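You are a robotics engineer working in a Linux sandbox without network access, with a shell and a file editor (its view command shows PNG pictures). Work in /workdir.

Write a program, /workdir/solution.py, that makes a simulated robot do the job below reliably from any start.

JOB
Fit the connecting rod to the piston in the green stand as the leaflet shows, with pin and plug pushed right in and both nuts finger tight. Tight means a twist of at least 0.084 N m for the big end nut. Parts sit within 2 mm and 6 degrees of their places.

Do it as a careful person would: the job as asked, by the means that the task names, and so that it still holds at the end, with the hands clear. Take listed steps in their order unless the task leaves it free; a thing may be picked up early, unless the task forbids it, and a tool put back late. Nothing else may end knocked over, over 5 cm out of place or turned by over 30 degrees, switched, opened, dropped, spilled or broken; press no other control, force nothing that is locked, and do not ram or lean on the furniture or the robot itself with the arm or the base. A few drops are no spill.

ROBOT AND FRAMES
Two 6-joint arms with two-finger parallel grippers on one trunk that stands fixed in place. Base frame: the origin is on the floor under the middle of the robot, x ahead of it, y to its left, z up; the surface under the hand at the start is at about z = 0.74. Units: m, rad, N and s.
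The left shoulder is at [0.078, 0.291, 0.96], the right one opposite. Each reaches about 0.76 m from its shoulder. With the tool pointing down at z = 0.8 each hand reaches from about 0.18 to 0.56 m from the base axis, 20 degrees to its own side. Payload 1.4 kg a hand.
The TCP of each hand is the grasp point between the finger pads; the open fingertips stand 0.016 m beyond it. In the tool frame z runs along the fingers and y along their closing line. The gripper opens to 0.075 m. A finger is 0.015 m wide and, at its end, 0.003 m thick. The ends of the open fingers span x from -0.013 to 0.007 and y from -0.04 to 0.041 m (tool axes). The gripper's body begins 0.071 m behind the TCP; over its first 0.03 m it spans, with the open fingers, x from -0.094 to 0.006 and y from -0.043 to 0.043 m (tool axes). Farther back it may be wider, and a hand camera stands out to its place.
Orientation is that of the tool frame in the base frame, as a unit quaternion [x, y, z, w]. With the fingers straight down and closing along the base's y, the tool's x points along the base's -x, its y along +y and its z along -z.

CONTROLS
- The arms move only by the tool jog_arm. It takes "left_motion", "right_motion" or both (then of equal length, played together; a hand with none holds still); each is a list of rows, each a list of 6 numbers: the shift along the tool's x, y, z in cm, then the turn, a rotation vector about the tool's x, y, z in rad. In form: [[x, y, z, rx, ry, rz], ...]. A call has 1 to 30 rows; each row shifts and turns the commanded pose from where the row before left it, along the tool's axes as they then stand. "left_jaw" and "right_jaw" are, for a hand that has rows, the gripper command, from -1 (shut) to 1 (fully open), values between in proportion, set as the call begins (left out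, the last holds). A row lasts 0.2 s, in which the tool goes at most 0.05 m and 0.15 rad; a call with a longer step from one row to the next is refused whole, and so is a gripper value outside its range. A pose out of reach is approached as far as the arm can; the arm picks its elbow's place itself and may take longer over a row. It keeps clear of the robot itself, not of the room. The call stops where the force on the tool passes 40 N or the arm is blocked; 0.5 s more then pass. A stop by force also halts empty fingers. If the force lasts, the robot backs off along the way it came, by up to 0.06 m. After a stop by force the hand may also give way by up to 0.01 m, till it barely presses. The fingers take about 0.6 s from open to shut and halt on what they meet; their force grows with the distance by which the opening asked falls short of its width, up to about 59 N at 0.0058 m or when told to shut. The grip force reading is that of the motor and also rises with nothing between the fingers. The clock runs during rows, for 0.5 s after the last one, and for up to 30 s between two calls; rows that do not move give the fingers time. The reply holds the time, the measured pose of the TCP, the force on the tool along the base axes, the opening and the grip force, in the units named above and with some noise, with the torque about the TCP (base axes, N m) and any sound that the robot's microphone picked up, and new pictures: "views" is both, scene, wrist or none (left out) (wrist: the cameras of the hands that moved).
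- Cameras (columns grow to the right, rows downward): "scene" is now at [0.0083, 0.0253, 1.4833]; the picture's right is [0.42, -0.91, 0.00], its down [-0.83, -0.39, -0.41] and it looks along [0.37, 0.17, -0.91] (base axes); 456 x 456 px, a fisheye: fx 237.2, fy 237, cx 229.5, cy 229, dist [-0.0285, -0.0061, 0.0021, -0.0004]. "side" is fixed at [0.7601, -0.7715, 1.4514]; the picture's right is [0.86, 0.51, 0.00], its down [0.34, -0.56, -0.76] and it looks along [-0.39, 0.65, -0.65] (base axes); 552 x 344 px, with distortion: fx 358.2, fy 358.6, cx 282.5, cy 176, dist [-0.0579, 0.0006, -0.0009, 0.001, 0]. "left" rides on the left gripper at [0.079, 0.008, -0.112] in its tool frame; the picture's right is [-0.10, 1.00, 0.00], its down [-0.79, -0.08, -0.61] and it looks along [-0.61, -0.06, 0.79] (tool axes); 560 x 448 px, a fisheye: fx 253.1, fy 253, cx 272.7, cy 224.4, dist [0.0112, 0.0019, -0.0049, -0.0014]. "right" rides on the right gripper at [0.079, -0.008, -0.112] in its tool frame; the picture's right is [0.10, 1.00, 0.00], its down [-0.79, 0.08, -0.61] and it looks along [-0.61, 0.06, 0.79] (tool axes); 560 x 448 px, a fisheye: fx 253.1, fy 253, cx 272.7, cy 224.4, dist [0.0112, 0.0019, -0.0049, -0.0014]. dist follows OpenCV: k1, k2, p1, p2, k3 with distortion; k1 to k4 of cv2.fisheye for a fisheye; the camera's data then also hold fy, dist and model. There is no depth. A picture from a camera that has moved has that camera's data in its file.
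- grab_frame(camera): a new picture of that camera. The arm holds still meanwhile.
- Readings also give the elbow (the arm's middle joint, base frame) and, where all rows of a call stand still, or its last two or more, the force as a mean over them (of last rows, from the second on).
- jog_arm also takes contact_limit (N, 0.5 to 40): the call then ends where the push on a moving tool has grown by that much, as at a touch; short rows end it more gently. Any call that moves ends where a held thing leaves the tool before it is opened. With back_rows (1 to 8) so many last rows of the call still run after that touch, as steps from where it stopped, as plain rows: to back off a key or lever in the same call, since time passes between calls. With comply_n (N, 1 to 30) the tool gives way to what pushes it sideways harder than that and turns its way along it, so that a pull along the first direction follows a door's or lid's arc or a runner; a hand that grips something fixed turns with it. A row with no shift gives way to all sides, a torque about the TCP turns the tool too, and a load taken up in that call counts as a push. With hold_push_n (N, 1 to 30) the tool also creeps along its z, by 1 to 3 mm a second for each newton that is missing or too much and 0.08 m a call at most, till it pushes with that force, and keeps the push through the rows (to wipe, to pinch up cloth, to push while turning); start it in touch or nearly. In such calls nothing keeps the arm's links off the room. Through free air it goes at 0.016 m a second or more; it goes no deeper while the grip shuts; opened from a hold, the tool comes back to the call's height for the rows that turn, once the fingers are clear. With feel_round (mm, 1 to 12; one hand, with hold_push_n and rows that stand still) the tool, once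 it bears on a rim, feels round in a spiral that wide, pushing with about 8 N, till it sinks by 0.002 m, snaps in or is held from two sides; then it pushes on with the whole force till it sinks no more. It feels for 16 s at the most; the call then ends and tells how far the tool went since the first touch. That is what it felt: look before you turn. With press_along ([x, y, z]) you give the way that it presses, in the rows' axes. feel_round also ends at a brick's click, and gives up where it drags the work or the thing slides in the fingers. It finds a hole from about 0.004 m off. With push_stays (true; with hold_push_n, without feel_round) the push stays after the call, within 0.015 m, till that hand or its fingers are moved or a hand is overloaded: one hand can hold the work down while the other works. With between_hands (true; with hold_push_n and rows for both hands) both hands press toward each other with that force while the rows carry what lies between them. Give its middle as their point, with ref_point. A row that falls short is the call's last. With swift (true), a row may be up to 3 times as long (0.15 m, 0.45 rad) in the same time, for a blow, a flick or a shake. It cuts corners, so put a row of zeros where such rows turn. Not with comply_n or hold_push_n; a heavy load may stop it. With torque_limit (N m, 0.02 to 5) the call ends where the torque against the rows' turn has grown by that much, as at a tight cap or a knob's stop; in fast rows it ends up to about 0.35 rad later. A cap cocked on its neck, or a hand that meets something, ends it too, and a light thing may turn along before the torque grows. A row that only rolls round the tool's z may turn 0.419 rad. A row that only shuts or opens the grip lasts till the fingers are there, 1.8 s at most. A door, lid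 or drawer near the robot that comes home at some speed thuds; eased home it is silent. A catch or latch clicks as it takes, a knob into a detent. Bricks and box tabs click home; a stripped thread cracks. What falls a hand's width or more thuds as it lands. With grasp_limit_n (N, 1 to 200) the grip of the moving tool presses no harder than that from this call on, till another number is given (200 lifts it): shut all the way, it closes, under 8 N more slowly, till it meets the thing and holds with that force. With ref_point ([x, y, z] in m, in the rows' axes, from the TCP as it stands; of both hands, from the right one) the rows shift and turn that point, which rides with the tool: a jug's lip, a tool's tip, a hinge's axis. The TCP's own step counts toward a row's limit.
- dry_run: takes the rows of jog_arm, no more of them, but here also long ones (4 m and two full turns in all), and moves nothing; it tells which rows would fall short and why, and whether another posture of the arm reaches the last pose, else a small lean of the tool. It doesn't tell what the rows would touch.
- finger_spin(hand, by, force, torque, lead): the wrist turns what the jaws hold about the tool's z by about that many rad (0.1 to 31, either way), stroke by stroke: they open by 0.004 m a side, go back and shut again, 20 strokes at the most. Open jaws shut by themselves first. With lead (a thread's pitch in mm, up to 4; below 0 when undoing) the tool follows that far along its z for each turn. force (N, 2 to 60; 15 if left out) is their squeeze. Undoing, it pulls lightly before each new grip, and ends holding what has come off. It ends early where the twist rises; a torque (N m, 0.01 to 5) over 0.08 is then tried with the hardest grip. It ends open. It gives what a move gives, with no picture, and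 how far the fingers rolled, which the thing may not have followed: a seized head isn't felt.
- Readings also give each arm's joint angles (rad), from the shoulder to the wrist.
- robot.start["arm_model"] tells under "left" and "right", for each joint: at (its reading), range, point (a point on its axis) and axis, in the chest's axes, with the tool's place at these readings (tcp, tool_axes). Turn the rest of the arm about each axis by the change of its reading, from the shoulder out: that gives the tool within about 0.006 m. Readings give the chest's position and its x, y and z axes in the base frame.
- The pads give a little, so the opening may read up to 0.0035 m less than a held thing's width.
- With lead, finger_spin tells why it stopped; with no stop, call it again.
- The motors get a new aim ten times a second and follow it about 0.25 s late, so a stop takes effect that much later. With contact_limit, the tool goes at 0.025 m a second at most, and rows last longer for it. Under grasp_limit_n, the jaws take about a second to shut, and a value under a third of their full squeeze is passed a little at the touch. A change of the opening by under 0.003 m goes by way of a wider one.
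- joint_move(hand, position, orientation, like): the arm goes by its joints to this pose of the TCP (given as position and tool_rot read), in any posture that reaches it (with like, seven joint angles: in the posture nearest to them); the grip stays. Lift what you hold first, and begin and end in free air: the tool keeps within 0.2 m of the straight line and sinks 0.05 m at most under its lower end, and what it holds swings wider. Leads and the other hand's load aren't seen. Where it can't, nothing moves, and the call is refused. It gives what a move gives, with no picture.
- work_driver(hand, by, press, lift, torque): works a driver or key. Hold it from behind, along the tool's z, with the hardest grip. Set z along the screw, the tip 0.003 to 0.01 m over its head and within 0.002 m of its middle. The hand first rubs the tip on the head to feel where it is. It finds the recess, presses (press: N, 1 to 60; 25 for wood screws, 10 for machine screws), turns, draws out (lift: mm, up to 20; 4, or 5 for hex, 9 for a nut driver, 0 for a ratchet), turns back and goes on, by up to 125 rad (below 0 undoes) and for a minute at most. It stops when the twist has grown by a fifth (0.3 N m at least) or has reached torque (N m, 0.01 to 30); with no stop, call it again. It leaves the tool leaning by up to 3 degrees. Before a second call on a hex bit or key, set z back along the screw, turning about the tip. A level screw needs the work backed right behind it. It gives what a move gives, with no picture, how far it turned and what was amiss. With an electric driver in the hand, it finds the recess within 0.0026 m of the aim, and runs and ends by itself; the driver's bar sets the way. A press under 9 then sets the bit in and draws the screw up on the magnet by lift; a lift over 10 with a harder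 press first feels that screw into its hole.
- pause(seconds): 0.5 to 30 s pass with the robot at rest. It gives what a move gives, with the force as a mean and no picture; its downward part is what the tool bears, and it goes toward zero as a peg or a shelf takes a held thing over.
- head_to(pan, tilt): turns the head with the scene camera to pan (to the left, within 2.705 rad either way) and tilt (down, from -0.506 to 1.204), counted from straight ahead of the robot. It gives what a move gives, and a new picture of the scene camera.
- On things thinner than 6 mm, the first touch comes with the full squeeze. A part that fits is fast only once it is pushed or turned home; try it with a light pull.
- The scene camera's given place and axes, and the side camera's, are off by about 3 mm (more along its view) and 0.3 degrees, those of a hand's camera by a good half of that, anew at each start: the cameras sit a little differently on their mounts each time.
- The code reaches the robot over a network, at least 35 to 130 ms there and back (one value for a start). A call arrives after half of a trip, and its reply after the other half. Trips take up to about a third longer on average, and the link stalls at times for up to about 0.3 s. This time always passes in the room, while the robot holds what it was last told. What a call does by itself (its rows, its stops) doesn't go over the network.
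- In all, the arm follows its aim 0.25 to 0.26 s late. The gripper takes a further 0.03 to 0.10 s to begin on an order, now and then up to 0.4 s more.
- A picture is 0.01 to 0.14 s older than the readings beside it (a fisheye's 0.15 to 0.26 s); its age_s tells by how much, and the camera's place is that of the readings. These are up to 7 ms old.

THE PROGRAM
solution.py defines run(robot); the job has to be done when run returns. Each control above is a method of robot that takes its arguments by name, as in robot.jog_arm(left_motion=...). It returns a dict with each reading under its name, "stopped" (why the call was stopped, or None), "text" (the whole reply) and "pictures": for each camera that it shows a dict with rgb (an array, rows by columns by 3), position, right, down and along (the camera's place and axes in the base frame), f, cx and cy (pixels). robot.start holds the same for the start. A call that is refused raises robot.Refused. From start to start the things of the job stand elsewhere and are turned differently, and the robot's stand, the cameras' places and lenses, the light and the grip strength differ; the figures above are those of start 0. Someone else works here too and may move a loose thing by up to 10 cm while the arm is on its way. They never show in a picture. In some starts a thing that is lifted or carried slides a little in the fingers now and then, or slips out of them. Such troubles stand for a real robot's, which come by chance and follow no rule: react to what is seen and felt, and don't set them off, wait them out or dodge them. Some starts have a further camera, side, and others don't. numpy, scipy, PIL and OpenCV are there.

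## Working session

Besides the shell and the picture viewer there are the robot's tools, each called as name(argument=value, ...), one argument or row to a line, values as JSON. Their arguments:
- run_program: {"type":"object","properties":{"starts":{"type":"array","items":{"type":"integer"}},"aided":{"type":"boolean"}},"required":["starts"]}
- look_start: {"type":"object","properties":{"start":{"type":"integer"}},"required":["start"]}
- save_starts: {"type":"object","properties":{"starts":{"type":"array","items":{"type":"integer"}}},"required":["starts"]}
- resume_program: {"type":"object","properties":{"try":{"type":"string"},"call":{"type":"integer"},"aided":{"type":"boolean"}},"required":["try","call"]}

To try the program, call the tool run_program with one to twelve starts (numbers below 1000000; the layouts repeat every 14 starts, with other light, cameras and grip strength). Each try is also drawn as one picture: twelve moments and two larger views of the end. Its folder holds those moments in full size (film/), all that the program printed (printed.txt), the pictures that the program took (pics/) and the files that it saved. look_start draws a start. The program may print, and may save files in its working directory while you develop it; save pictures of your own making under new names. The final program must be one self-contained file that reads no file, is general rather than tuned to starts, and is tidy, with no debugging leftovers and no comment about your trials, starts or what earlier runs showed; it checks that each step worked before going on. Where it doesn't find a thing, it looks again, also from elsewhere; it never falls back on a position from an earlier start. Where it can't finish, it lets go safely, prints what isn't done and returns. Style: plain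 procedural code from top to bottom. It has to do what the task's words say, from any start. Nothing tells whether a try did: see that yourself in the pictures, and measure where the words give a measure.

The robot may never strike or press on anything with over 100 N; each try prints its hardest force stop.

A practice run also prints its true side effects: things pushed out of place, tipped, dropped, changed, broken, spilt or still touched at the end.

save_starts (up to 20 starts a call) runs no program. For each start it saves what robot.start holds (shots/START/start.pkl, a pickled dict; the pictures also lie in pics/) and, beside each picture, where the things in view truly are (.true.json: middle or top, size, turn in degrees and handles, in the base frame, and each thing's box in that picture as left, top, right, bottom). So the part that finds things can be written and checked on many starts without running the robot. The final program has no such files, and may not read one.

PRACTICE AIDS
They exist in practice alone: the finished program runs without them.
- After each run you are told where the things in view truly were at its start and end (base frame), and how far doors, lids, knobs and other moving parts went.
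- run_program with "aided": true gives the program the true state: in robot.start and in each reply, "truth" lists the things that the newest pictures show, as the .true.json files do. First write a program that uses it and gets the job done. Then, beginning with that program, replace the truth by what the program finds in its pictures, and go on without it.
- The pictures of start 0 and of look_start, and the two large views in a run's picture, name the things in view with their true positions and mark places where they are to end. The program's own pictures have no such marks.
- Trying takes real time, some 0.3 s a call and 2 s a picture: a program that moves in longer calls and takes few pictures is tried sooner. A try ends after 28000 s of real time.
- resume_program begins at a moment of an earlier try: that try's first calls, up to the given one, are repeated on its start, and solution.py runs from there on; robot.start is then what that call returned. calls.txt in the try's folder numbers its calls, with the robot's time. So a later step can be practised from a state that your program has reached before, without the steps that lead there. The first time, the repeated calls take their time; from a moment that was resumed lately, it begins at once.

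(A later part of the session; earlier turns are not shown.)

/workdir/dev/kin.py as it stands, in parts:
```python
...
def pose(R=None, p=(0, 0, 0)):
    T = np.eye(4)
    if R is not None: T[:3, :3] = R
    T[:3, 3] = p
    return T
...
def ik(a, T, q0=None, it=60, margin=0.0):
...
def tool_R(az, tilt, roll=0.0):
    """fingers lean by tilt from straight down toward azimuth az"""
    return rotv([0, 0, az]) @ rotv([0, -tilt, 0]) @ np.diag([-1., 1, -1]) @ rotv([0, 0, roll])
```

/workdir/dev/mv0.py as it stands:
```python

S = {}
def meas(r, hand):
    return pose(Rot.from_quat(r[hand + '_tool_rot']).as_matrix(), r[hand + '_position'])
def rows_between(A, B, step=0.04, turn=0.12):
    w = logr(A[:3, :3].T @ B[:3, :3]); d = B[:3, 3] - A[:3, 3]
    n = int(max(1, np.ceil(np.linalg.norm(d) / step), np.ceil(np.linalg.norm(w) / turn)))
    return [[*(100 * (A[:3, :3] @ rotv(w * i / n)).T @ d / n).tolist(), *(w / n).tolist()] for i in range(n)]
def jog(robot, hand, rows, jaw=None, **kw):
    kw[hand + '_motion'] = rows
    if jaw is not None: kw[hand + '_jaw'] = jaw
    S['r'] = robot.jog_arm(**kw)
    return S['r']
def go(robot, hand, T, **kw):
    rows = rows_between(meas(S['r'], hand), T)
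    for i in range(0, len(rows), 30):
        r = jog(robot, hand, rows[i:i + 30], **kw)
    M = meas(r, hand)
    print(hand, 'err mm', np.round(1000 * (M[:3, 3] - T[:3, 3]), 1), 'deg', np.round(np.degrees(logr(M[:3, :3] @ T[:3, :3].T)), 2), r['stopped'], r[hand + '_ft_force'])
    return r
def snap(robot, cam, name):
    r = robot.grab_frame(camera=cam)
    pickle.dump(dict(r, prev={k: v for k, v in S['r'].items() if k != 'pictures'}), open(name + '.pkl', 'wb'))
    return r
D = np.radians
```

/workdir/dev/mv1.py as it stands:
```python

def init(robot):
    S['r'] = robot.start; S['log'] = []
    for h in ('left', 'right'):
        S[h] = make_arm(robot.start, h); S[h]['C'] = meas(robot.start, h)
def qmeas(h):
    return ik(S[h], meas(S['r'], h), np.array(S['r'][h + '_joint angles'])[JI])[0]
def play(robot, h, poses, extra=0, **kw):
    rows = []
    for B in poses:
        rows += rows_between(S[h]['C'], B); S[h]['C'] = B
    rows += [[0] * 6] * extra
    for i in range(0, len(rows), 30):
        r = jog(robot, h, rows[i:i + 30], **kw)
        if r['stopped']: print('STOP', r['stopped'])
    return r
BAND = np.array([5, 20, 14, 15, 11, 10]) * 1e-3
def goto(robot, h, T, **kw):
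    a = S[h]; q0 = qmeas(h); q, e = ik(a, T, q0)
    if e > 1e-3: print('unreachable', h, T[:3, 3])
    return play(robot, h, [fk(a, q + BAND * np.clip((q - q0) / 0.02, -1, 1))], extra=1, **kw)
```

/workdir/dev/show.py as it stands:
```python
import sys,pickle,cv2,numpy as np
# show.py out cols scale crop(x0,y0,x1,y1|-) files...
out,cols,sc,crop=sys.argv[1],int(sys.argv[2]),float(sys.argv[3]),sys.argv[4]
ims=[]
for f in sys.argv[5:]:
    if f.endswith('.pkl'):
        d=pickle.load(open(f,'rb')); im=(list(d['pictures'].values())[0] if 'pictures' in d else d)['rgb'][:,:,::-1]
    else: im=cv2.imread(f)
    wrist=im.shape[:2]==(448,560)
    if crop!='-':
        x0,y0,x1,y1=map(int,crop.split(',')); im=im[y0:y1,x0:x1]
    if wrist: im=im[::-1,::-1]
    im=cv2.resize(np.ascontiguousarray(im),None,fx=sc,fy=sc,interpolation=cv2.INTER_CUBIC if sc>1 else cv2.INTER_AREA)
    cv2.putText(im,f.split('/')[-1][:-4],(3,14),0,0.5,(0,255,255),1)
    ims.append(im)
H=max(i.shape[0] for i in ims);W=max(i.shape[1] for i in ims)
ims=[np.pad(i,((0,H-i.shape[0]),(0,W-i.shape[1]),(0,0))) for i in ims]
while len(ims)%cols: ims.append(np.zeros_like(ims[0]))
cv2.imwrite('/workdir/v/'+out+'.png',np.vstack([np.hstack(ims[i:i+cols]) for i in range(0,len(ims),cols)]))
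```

```bash
cd /workdir/dev; cat > e4.py <<'EOF'
def run(robot):
    init(robot); t0 = time.time()
    pan = robot.start['head pan, tilt'][0]
    def view(h, name, target, az, tilt, off=(0.02, 0, 0.02), roll=0, via=0):
        R = tool_R(D(az), D(tilt), D(roll)); T = pose(R, np.array(target) - R @ np.array(off))
        if ik(S[h], T)[1] > 1e-3: print('skip', name, az, tilt); return
        if via:
            U = S[h]['C'].copy(); U[2, 3] = max(via, U[2, 3]); V = T.copy(); V[2, 3] = max(via, V[2, 3])
            play(robot, h, [U, V])
        goto(robot, h, T); play(robot, h, [], extra=1)
        snap(robot, h, '%s_%s%03d' % (name, h[0], len(S['log']))); S['log'].append(0)
    st = np.array([.57, 0, .81])
    if abs(pan - 0.436) < .002:
        h = 'left'
        view(h, 'stand', (.57, 0, .87), -30, 25, (0.0, 0, 0.07), via=.95)
        view(h, 'stand', (.57, 0, .87), -30, 35, (0.04, 0, 0.03))
        view(h, 'stand', (.57, 0, .87), -70, 42, (0.04, 0, 0.04))
        view(h, 'stand', (.57, 0, .87), -95, 35, (0.0, 0, 0.10))
        view(h, 'stand', (.57, 0, .87), -125, 35, (-0.02, 0, 0.12))
        view(h, 'stand', (.57, 0, .87), -60, 20, (-0.02, 0, 0.07))
        view(h, 'stand', (.57, -.04, .87), -60, 62, (0.06, 0, -0.02), via=.95)
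        view(h, 'stand', (.57, -.04, .87), -10, 62, (0.06, 0, -0.02))
        view(h, 'stand', (.57, .04, .87), 0, 60, (0.06, 0, -0.02))
        view(h, 'stand', (.57, 0, .87), 0, 38, (0.04, 0, 0.04))
        view(h, 'stand', (.57, 0, .87), 0, 20, (-0.03, 0, 0.06))
        view(h, 'stand', (.54, 0, .79), 0, 20, (-0.0, 0, 0.06))
        view(h, 'stand', (.54, 0, .79), 0, 35, (0.01, 0, 0.04))
        view(h, 'stand', (.54, 0, .785), 0, 50, (0.0, 0, 0.04))
        view(h, 'stand', (.54, 0, .785), -30, 40, (0.0, 0, 0.05))
        view(h, 'stand', (.54, 0, .785), -60, 35, (0.0, 0.03, 0.06))
        view(h, 'stand', (.54, 0, .785), -85, 35, (0.0, 0.06, 0.06))
    elif abs(pan + 0.405) < .002:
        h = 'left'
        play(robot, h, [pose(tool_R(0, 0), (.3, .35, .98))])
        h = 'right'
        view(h, 'stand', (.57, 0, .87), 30, 25, (0.0, 0, 0.07), via=.95)
        view(h, 'stand', (.57, 0, .87), 70, 42, (0.04, 0, 0.04))
        view(h, 'stand', (.57, 0, .87), 120, 35, (-0.02, 0, 0.12))
        view(h, 'stand', (.54, 0, .785), 35, 35, (0.0, 0, 0.06), via=.95)
        for i, (az, tilt, d) in enumerate([(14, -20, .04), (14, 10, .03), (14, 35, .03), (60, 20, .03), (104, 0, .03), (104, 30, .03), (125, 30, .03), (-30, 20, .03), (-76, 20, .03)]):
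            view(h, 'block', (.458, -.15, .76), az, tilt, (0.015, 0, d), via=0 if i else .86)
        for i, (az, tilt) in enumerate([(0, 20), (0, 35), (40, 35), (-40, 35)]):
            view(h, 'nut', (.617, -.313, .75), az, tilt, (0.015, 0, .025), via=0 if i else .83)
    else:
        h = 'left'
        for i, (az, tilt) in enumerate([(0, -25), (-13, 10), (-13, 35), (30, 30), (77, 35), (77, 0), (-55, 25), (-100, 30)]):
            view(h, 'cap', (.402, .307, .76), az, tilt, (0.015, 0, .035), via=0 if i else .83)
        for i, (az, tilt) in enumerate([(-76, 30), (-76, -15), (-120, 25), (-30, 20), (14, -15), (14, 30), (60, 20)]):
            view(h, 'rod', (.432, .104, .755), az, tilt, (0.015, 0, .04), via=0 if i else .83)
        for i, (az, tilt) in enumerate([(27, 30), (27, 5), (-20, 5), (-20, 35), (-63, 35), (-63, 5), (-110, 25)]):
            view(h, 'shell', (.437, -.025, .755), az, tilt, (0.015, 0, .032), via=0 if i else .83)
    print(time.time() - t0)
EOF
cat kin.py mv0.py mv1.py e4.py > ../solution.py
```

```text
(no output)
```

run_program(
  starts=[0,14,28],
  aided=true,
)

```text
start 0: the program ran to its end; ended at 32 s after 34 calls; force stops 0; side effects: none; picture: runs/005_start0/film.png
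truly, at the start (base frame, m): connecting rod middle [0.432, 0.104, 0.749], turned -76.0 degrees; gudgeon pin middle [0.45, -0.119, 0.758], turned -76.0 degrees; pin plug middle [0.462, -0.163, 0.758], turned -76.0 degrees; bearing shell middle [0.437, -0.025, 0.75], turned 27.0 degrees; rod cap middle [0.402, 0.307, 0.752], turned -13.0 degrees; big end nut middle [0.645, -0.196, 0.746], turned 20.0 degrees; big end nut middle [0.617, -0.313, 0.746], turned 2.0 degrees; engine piston middle [0.57, 0.0, 0.781], turned -90.0 degrees; pin block middle [0.462, -0.167, 0.747], turned -76.0 degrees
truly, at the end (base frame, m): connecting rod middle [0.432, 0.104, 0.749], turned -76.0 degrees; gudgeon pin middle [0.45, -0.119, 0.758], turned -76.0 degrees; pin plug middle [0.462, -0.163, 0.758], turned -76.0 degrees; bearing shell middle [0.437, -0.025, 0.75], turned 27.0 degrees; rod cap middle [0.402, 0.307, 0.752], turned -13.0 degrees; big end nut middle [0.645, -0.196, 0.746], turned 20.0 degrees; big end nut middle [0.617, -0.313, 0.746], turned 2.0 degrees; engine piston middle [0.57, 0.0, 0.781], turned -90.0 degrees; pin block middle [0.462, -0.167, 0.747], turned -76.0 degrees
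skip stand -30 25
skip stand -30 35
skip stand -95 35
skip stand -125 35
skip stand -60 20
unreachable left [ 0.59291362 -0.07968756  0.91358742]
STOP stopped in row 11 (left hand): the arm was blocked (hand on something outside); the commanded pose is now the measured one
skip stand 0 20
43.197937965393066

start 14: the program ran to its end; ended at 48 s after 45 calls; force stops 1, the hardest at 40 N; side effects: none; picture: runs/005_start14/film.png
truly, at the start (base frame, m): connecting rod middle [0.432, 0.104, 0.749], turned -76.0 degrees; gudgeon pin middle [0.45, -0.119, 0.758], turned -76.0 degrees; pin plug middle [0.462, -0.163, 0.758], turned -76.0 degrees; bearing shell middle [0.437, -0.025, 0.75], turned 27.0 degrees; rod cap middle [0.402, 0.307, 0.752], turned -13.0 degrees; big end nut middle [0.645, -0.196, 0.746], turned 20.0 degrees; big end nut middle [0.617, -0.313, 0.746], turned 2.0 degrees; engine piston middle [0.57, 0.0, 0.781], turned -90.0 degrees; pin block middle [0.462, -0.167, 0.747], turned -76.0 degrees
truly, at the end (base frame, m): connecting rod middle [0.432, 0.104, 0.749], turned -76.0 degrees; gudgeon pin middle [0.45, -0.119, 0.758], turned -76.0 degrees; pin plug middle [0.462, -0.163, 0.758], turned -76.0 degrees; bearing shell middle [0.437, -0.025, 0.75], turned 27.0 degrees; rod cap middle [0.402, 0.307, 0.752], turned -13.0 degrees; big end nut middle [0.645, -0.196, 0.746], turned 20.0 degrees; big end nut middle [0.617, -0.313, 0.746], turned 2.0 degrees; leaflet middle [0.798, -0.243, 0.873], turned -93.0 degrees; engine piston middle [0.571, 0.0, 0.781], turned -90.0 degrees; pin block middle [0.462, -0.167, 0.747], turned -76.0 degrees
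skip stand 30 25
skip stand 120 35
STOP stopped in row 4 (right hand): the force on the tool passed its limit at 40 N (the readings are from after the stop); the commanded pose is now the measured one
skip block 14 -20
63.747802734375

start 28: the program ran to its end; ended at 78 s after 69 calls; force stops 0; side effects: none; picture: runs/005_start28/film.png
truly, at the start (base frame, m): connecting rod middle [0.432, 0.104, 0.749], turned -76.0 degrees; gudgeon pin middle [0.45, -0.119, 0.758], turned -76.0 degrees; pin plug middle [0.462, -0.163, 0.758], turned -76.0 degrees; bearing shell middle [0.437, -0.025, 0.75], turned 27.0 degrees; rod cap middle [0.402, 0.307, 0.752], turned -13.0 degrees; big end nut middle [0.645, -0.196, 0.746], turned 20.0 degrees; big end nut middle [0.617, -0.313, 0.746], turned 2.0 degrees; pin block middle [0.462, -0.167, 0.747], turned -76.0 degrees; engine piston middle [0.57, 0.0, 0.781], turned -90.0 degrees
truly, at the end (base frame, m): connecting rod middle [0.432, 0.104, 0.749], turned -76.0 degrees; gudgeon pin middle [0.45, -0.119, 0.758], turned -76.0 degrees; pin plug middle [0.462, -0.163, 0.758], turned -76.0 degrees; bearing shell middle [0.361, -0.058, 0.75], turned 43.0 degrees; rod cap middle [0.402, 0.307, 0.752], turned -13.0 degrees; big end nut middle [0.645, -0.196, 0.746], turned 20.0 degrees; big end nut middle [0.617, -0.313, 0.746], turned 2.0 degrees; pin block middle [0.462, -0.167, 0.747], turned -76.0 degrees; engine piston middle [0.57, 0.0, 0.781], turned -90.0 degrees; leaflet middle [0.798, -0.243, 0.873], turned -93.0 degrees
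96.60011744499207
```

```bash
cd /workdir; python3 dev/show.py a 5 1 90,0,470,330 runs/005_start0/stand*.pkl runs/005_start14/stand*.pkl
```

```text
(no output)
```

View /workdir/v/a.png

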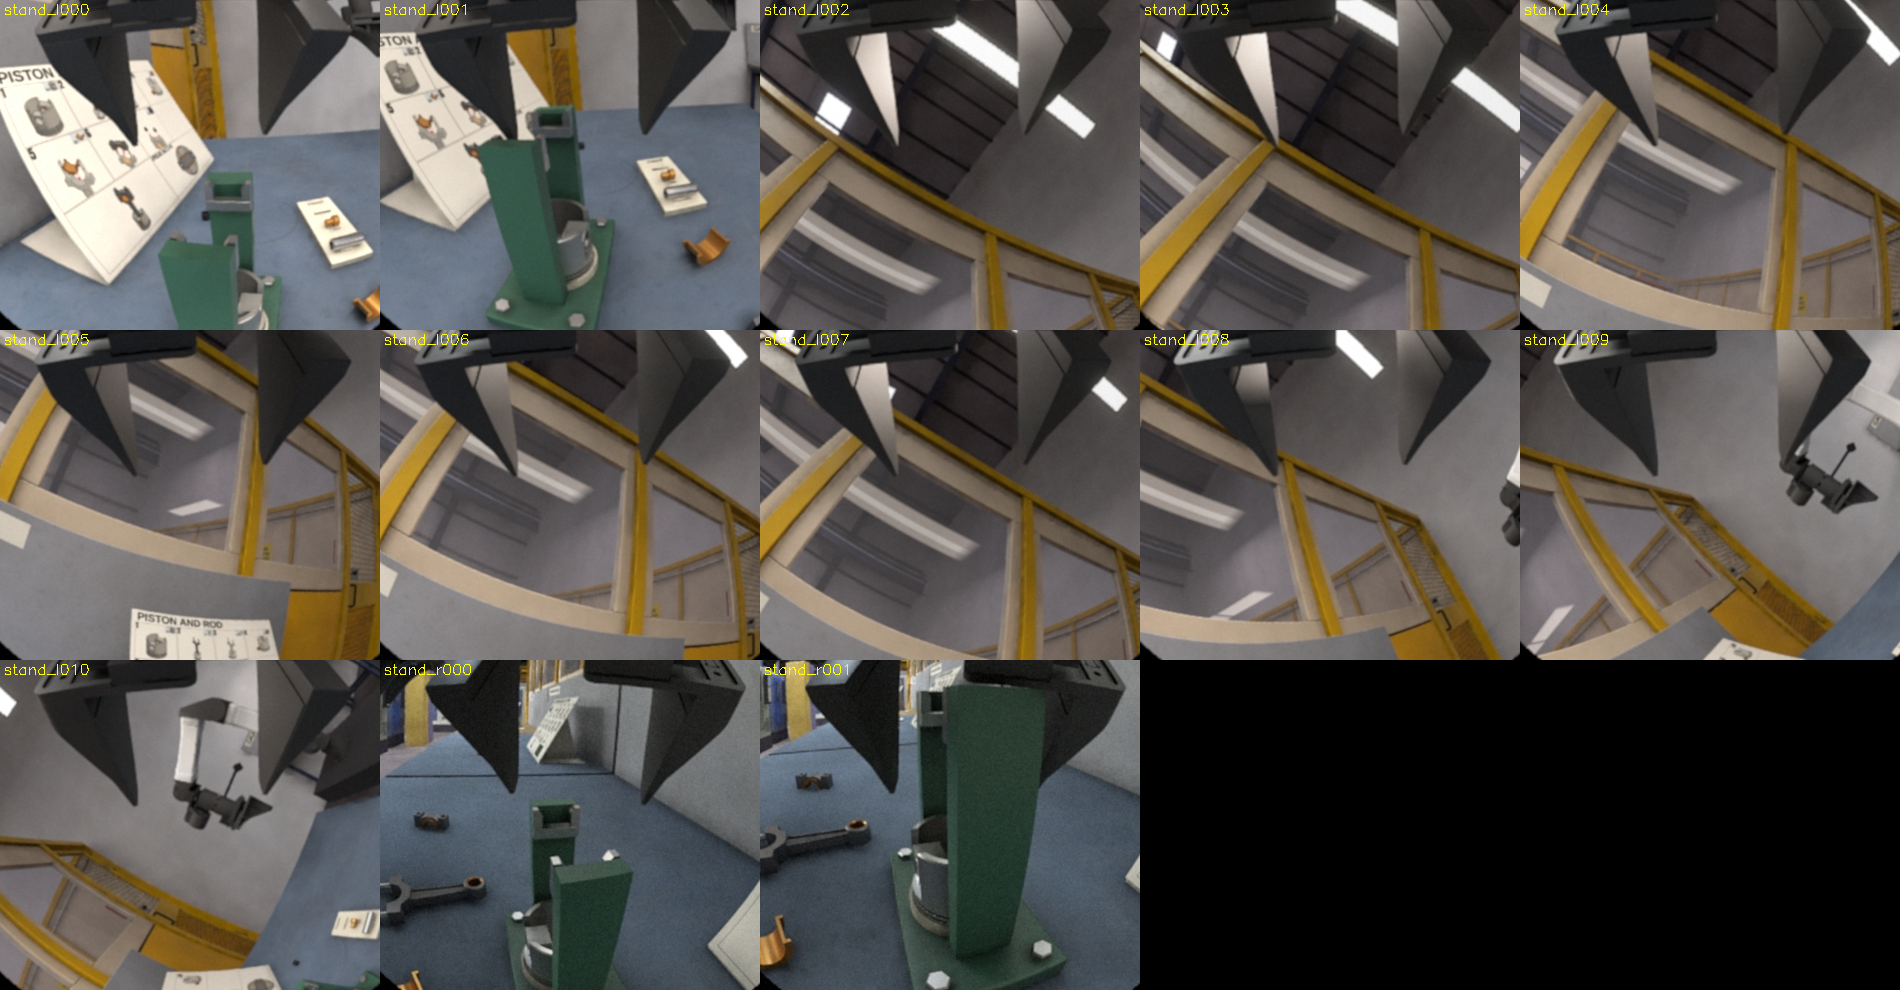

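```bash
cd /workdir; python3 dev/show.py a 4 2.6 190,55,360,195 runs/005_start28/cap*.pkl runs/005_start28/shell*{15,16,18,19}.pkl;  python3 dev/show.py b 2 2.6 110,10,450,230 runs/005_start28/rod*{08,09,11,13}.pkl; python3 dev/show.py c 4 2.6 190,55,360,195 runs/005_start14/block*.pkl runs/005_start14/nut*.pkl
```

```text
(no output)
```

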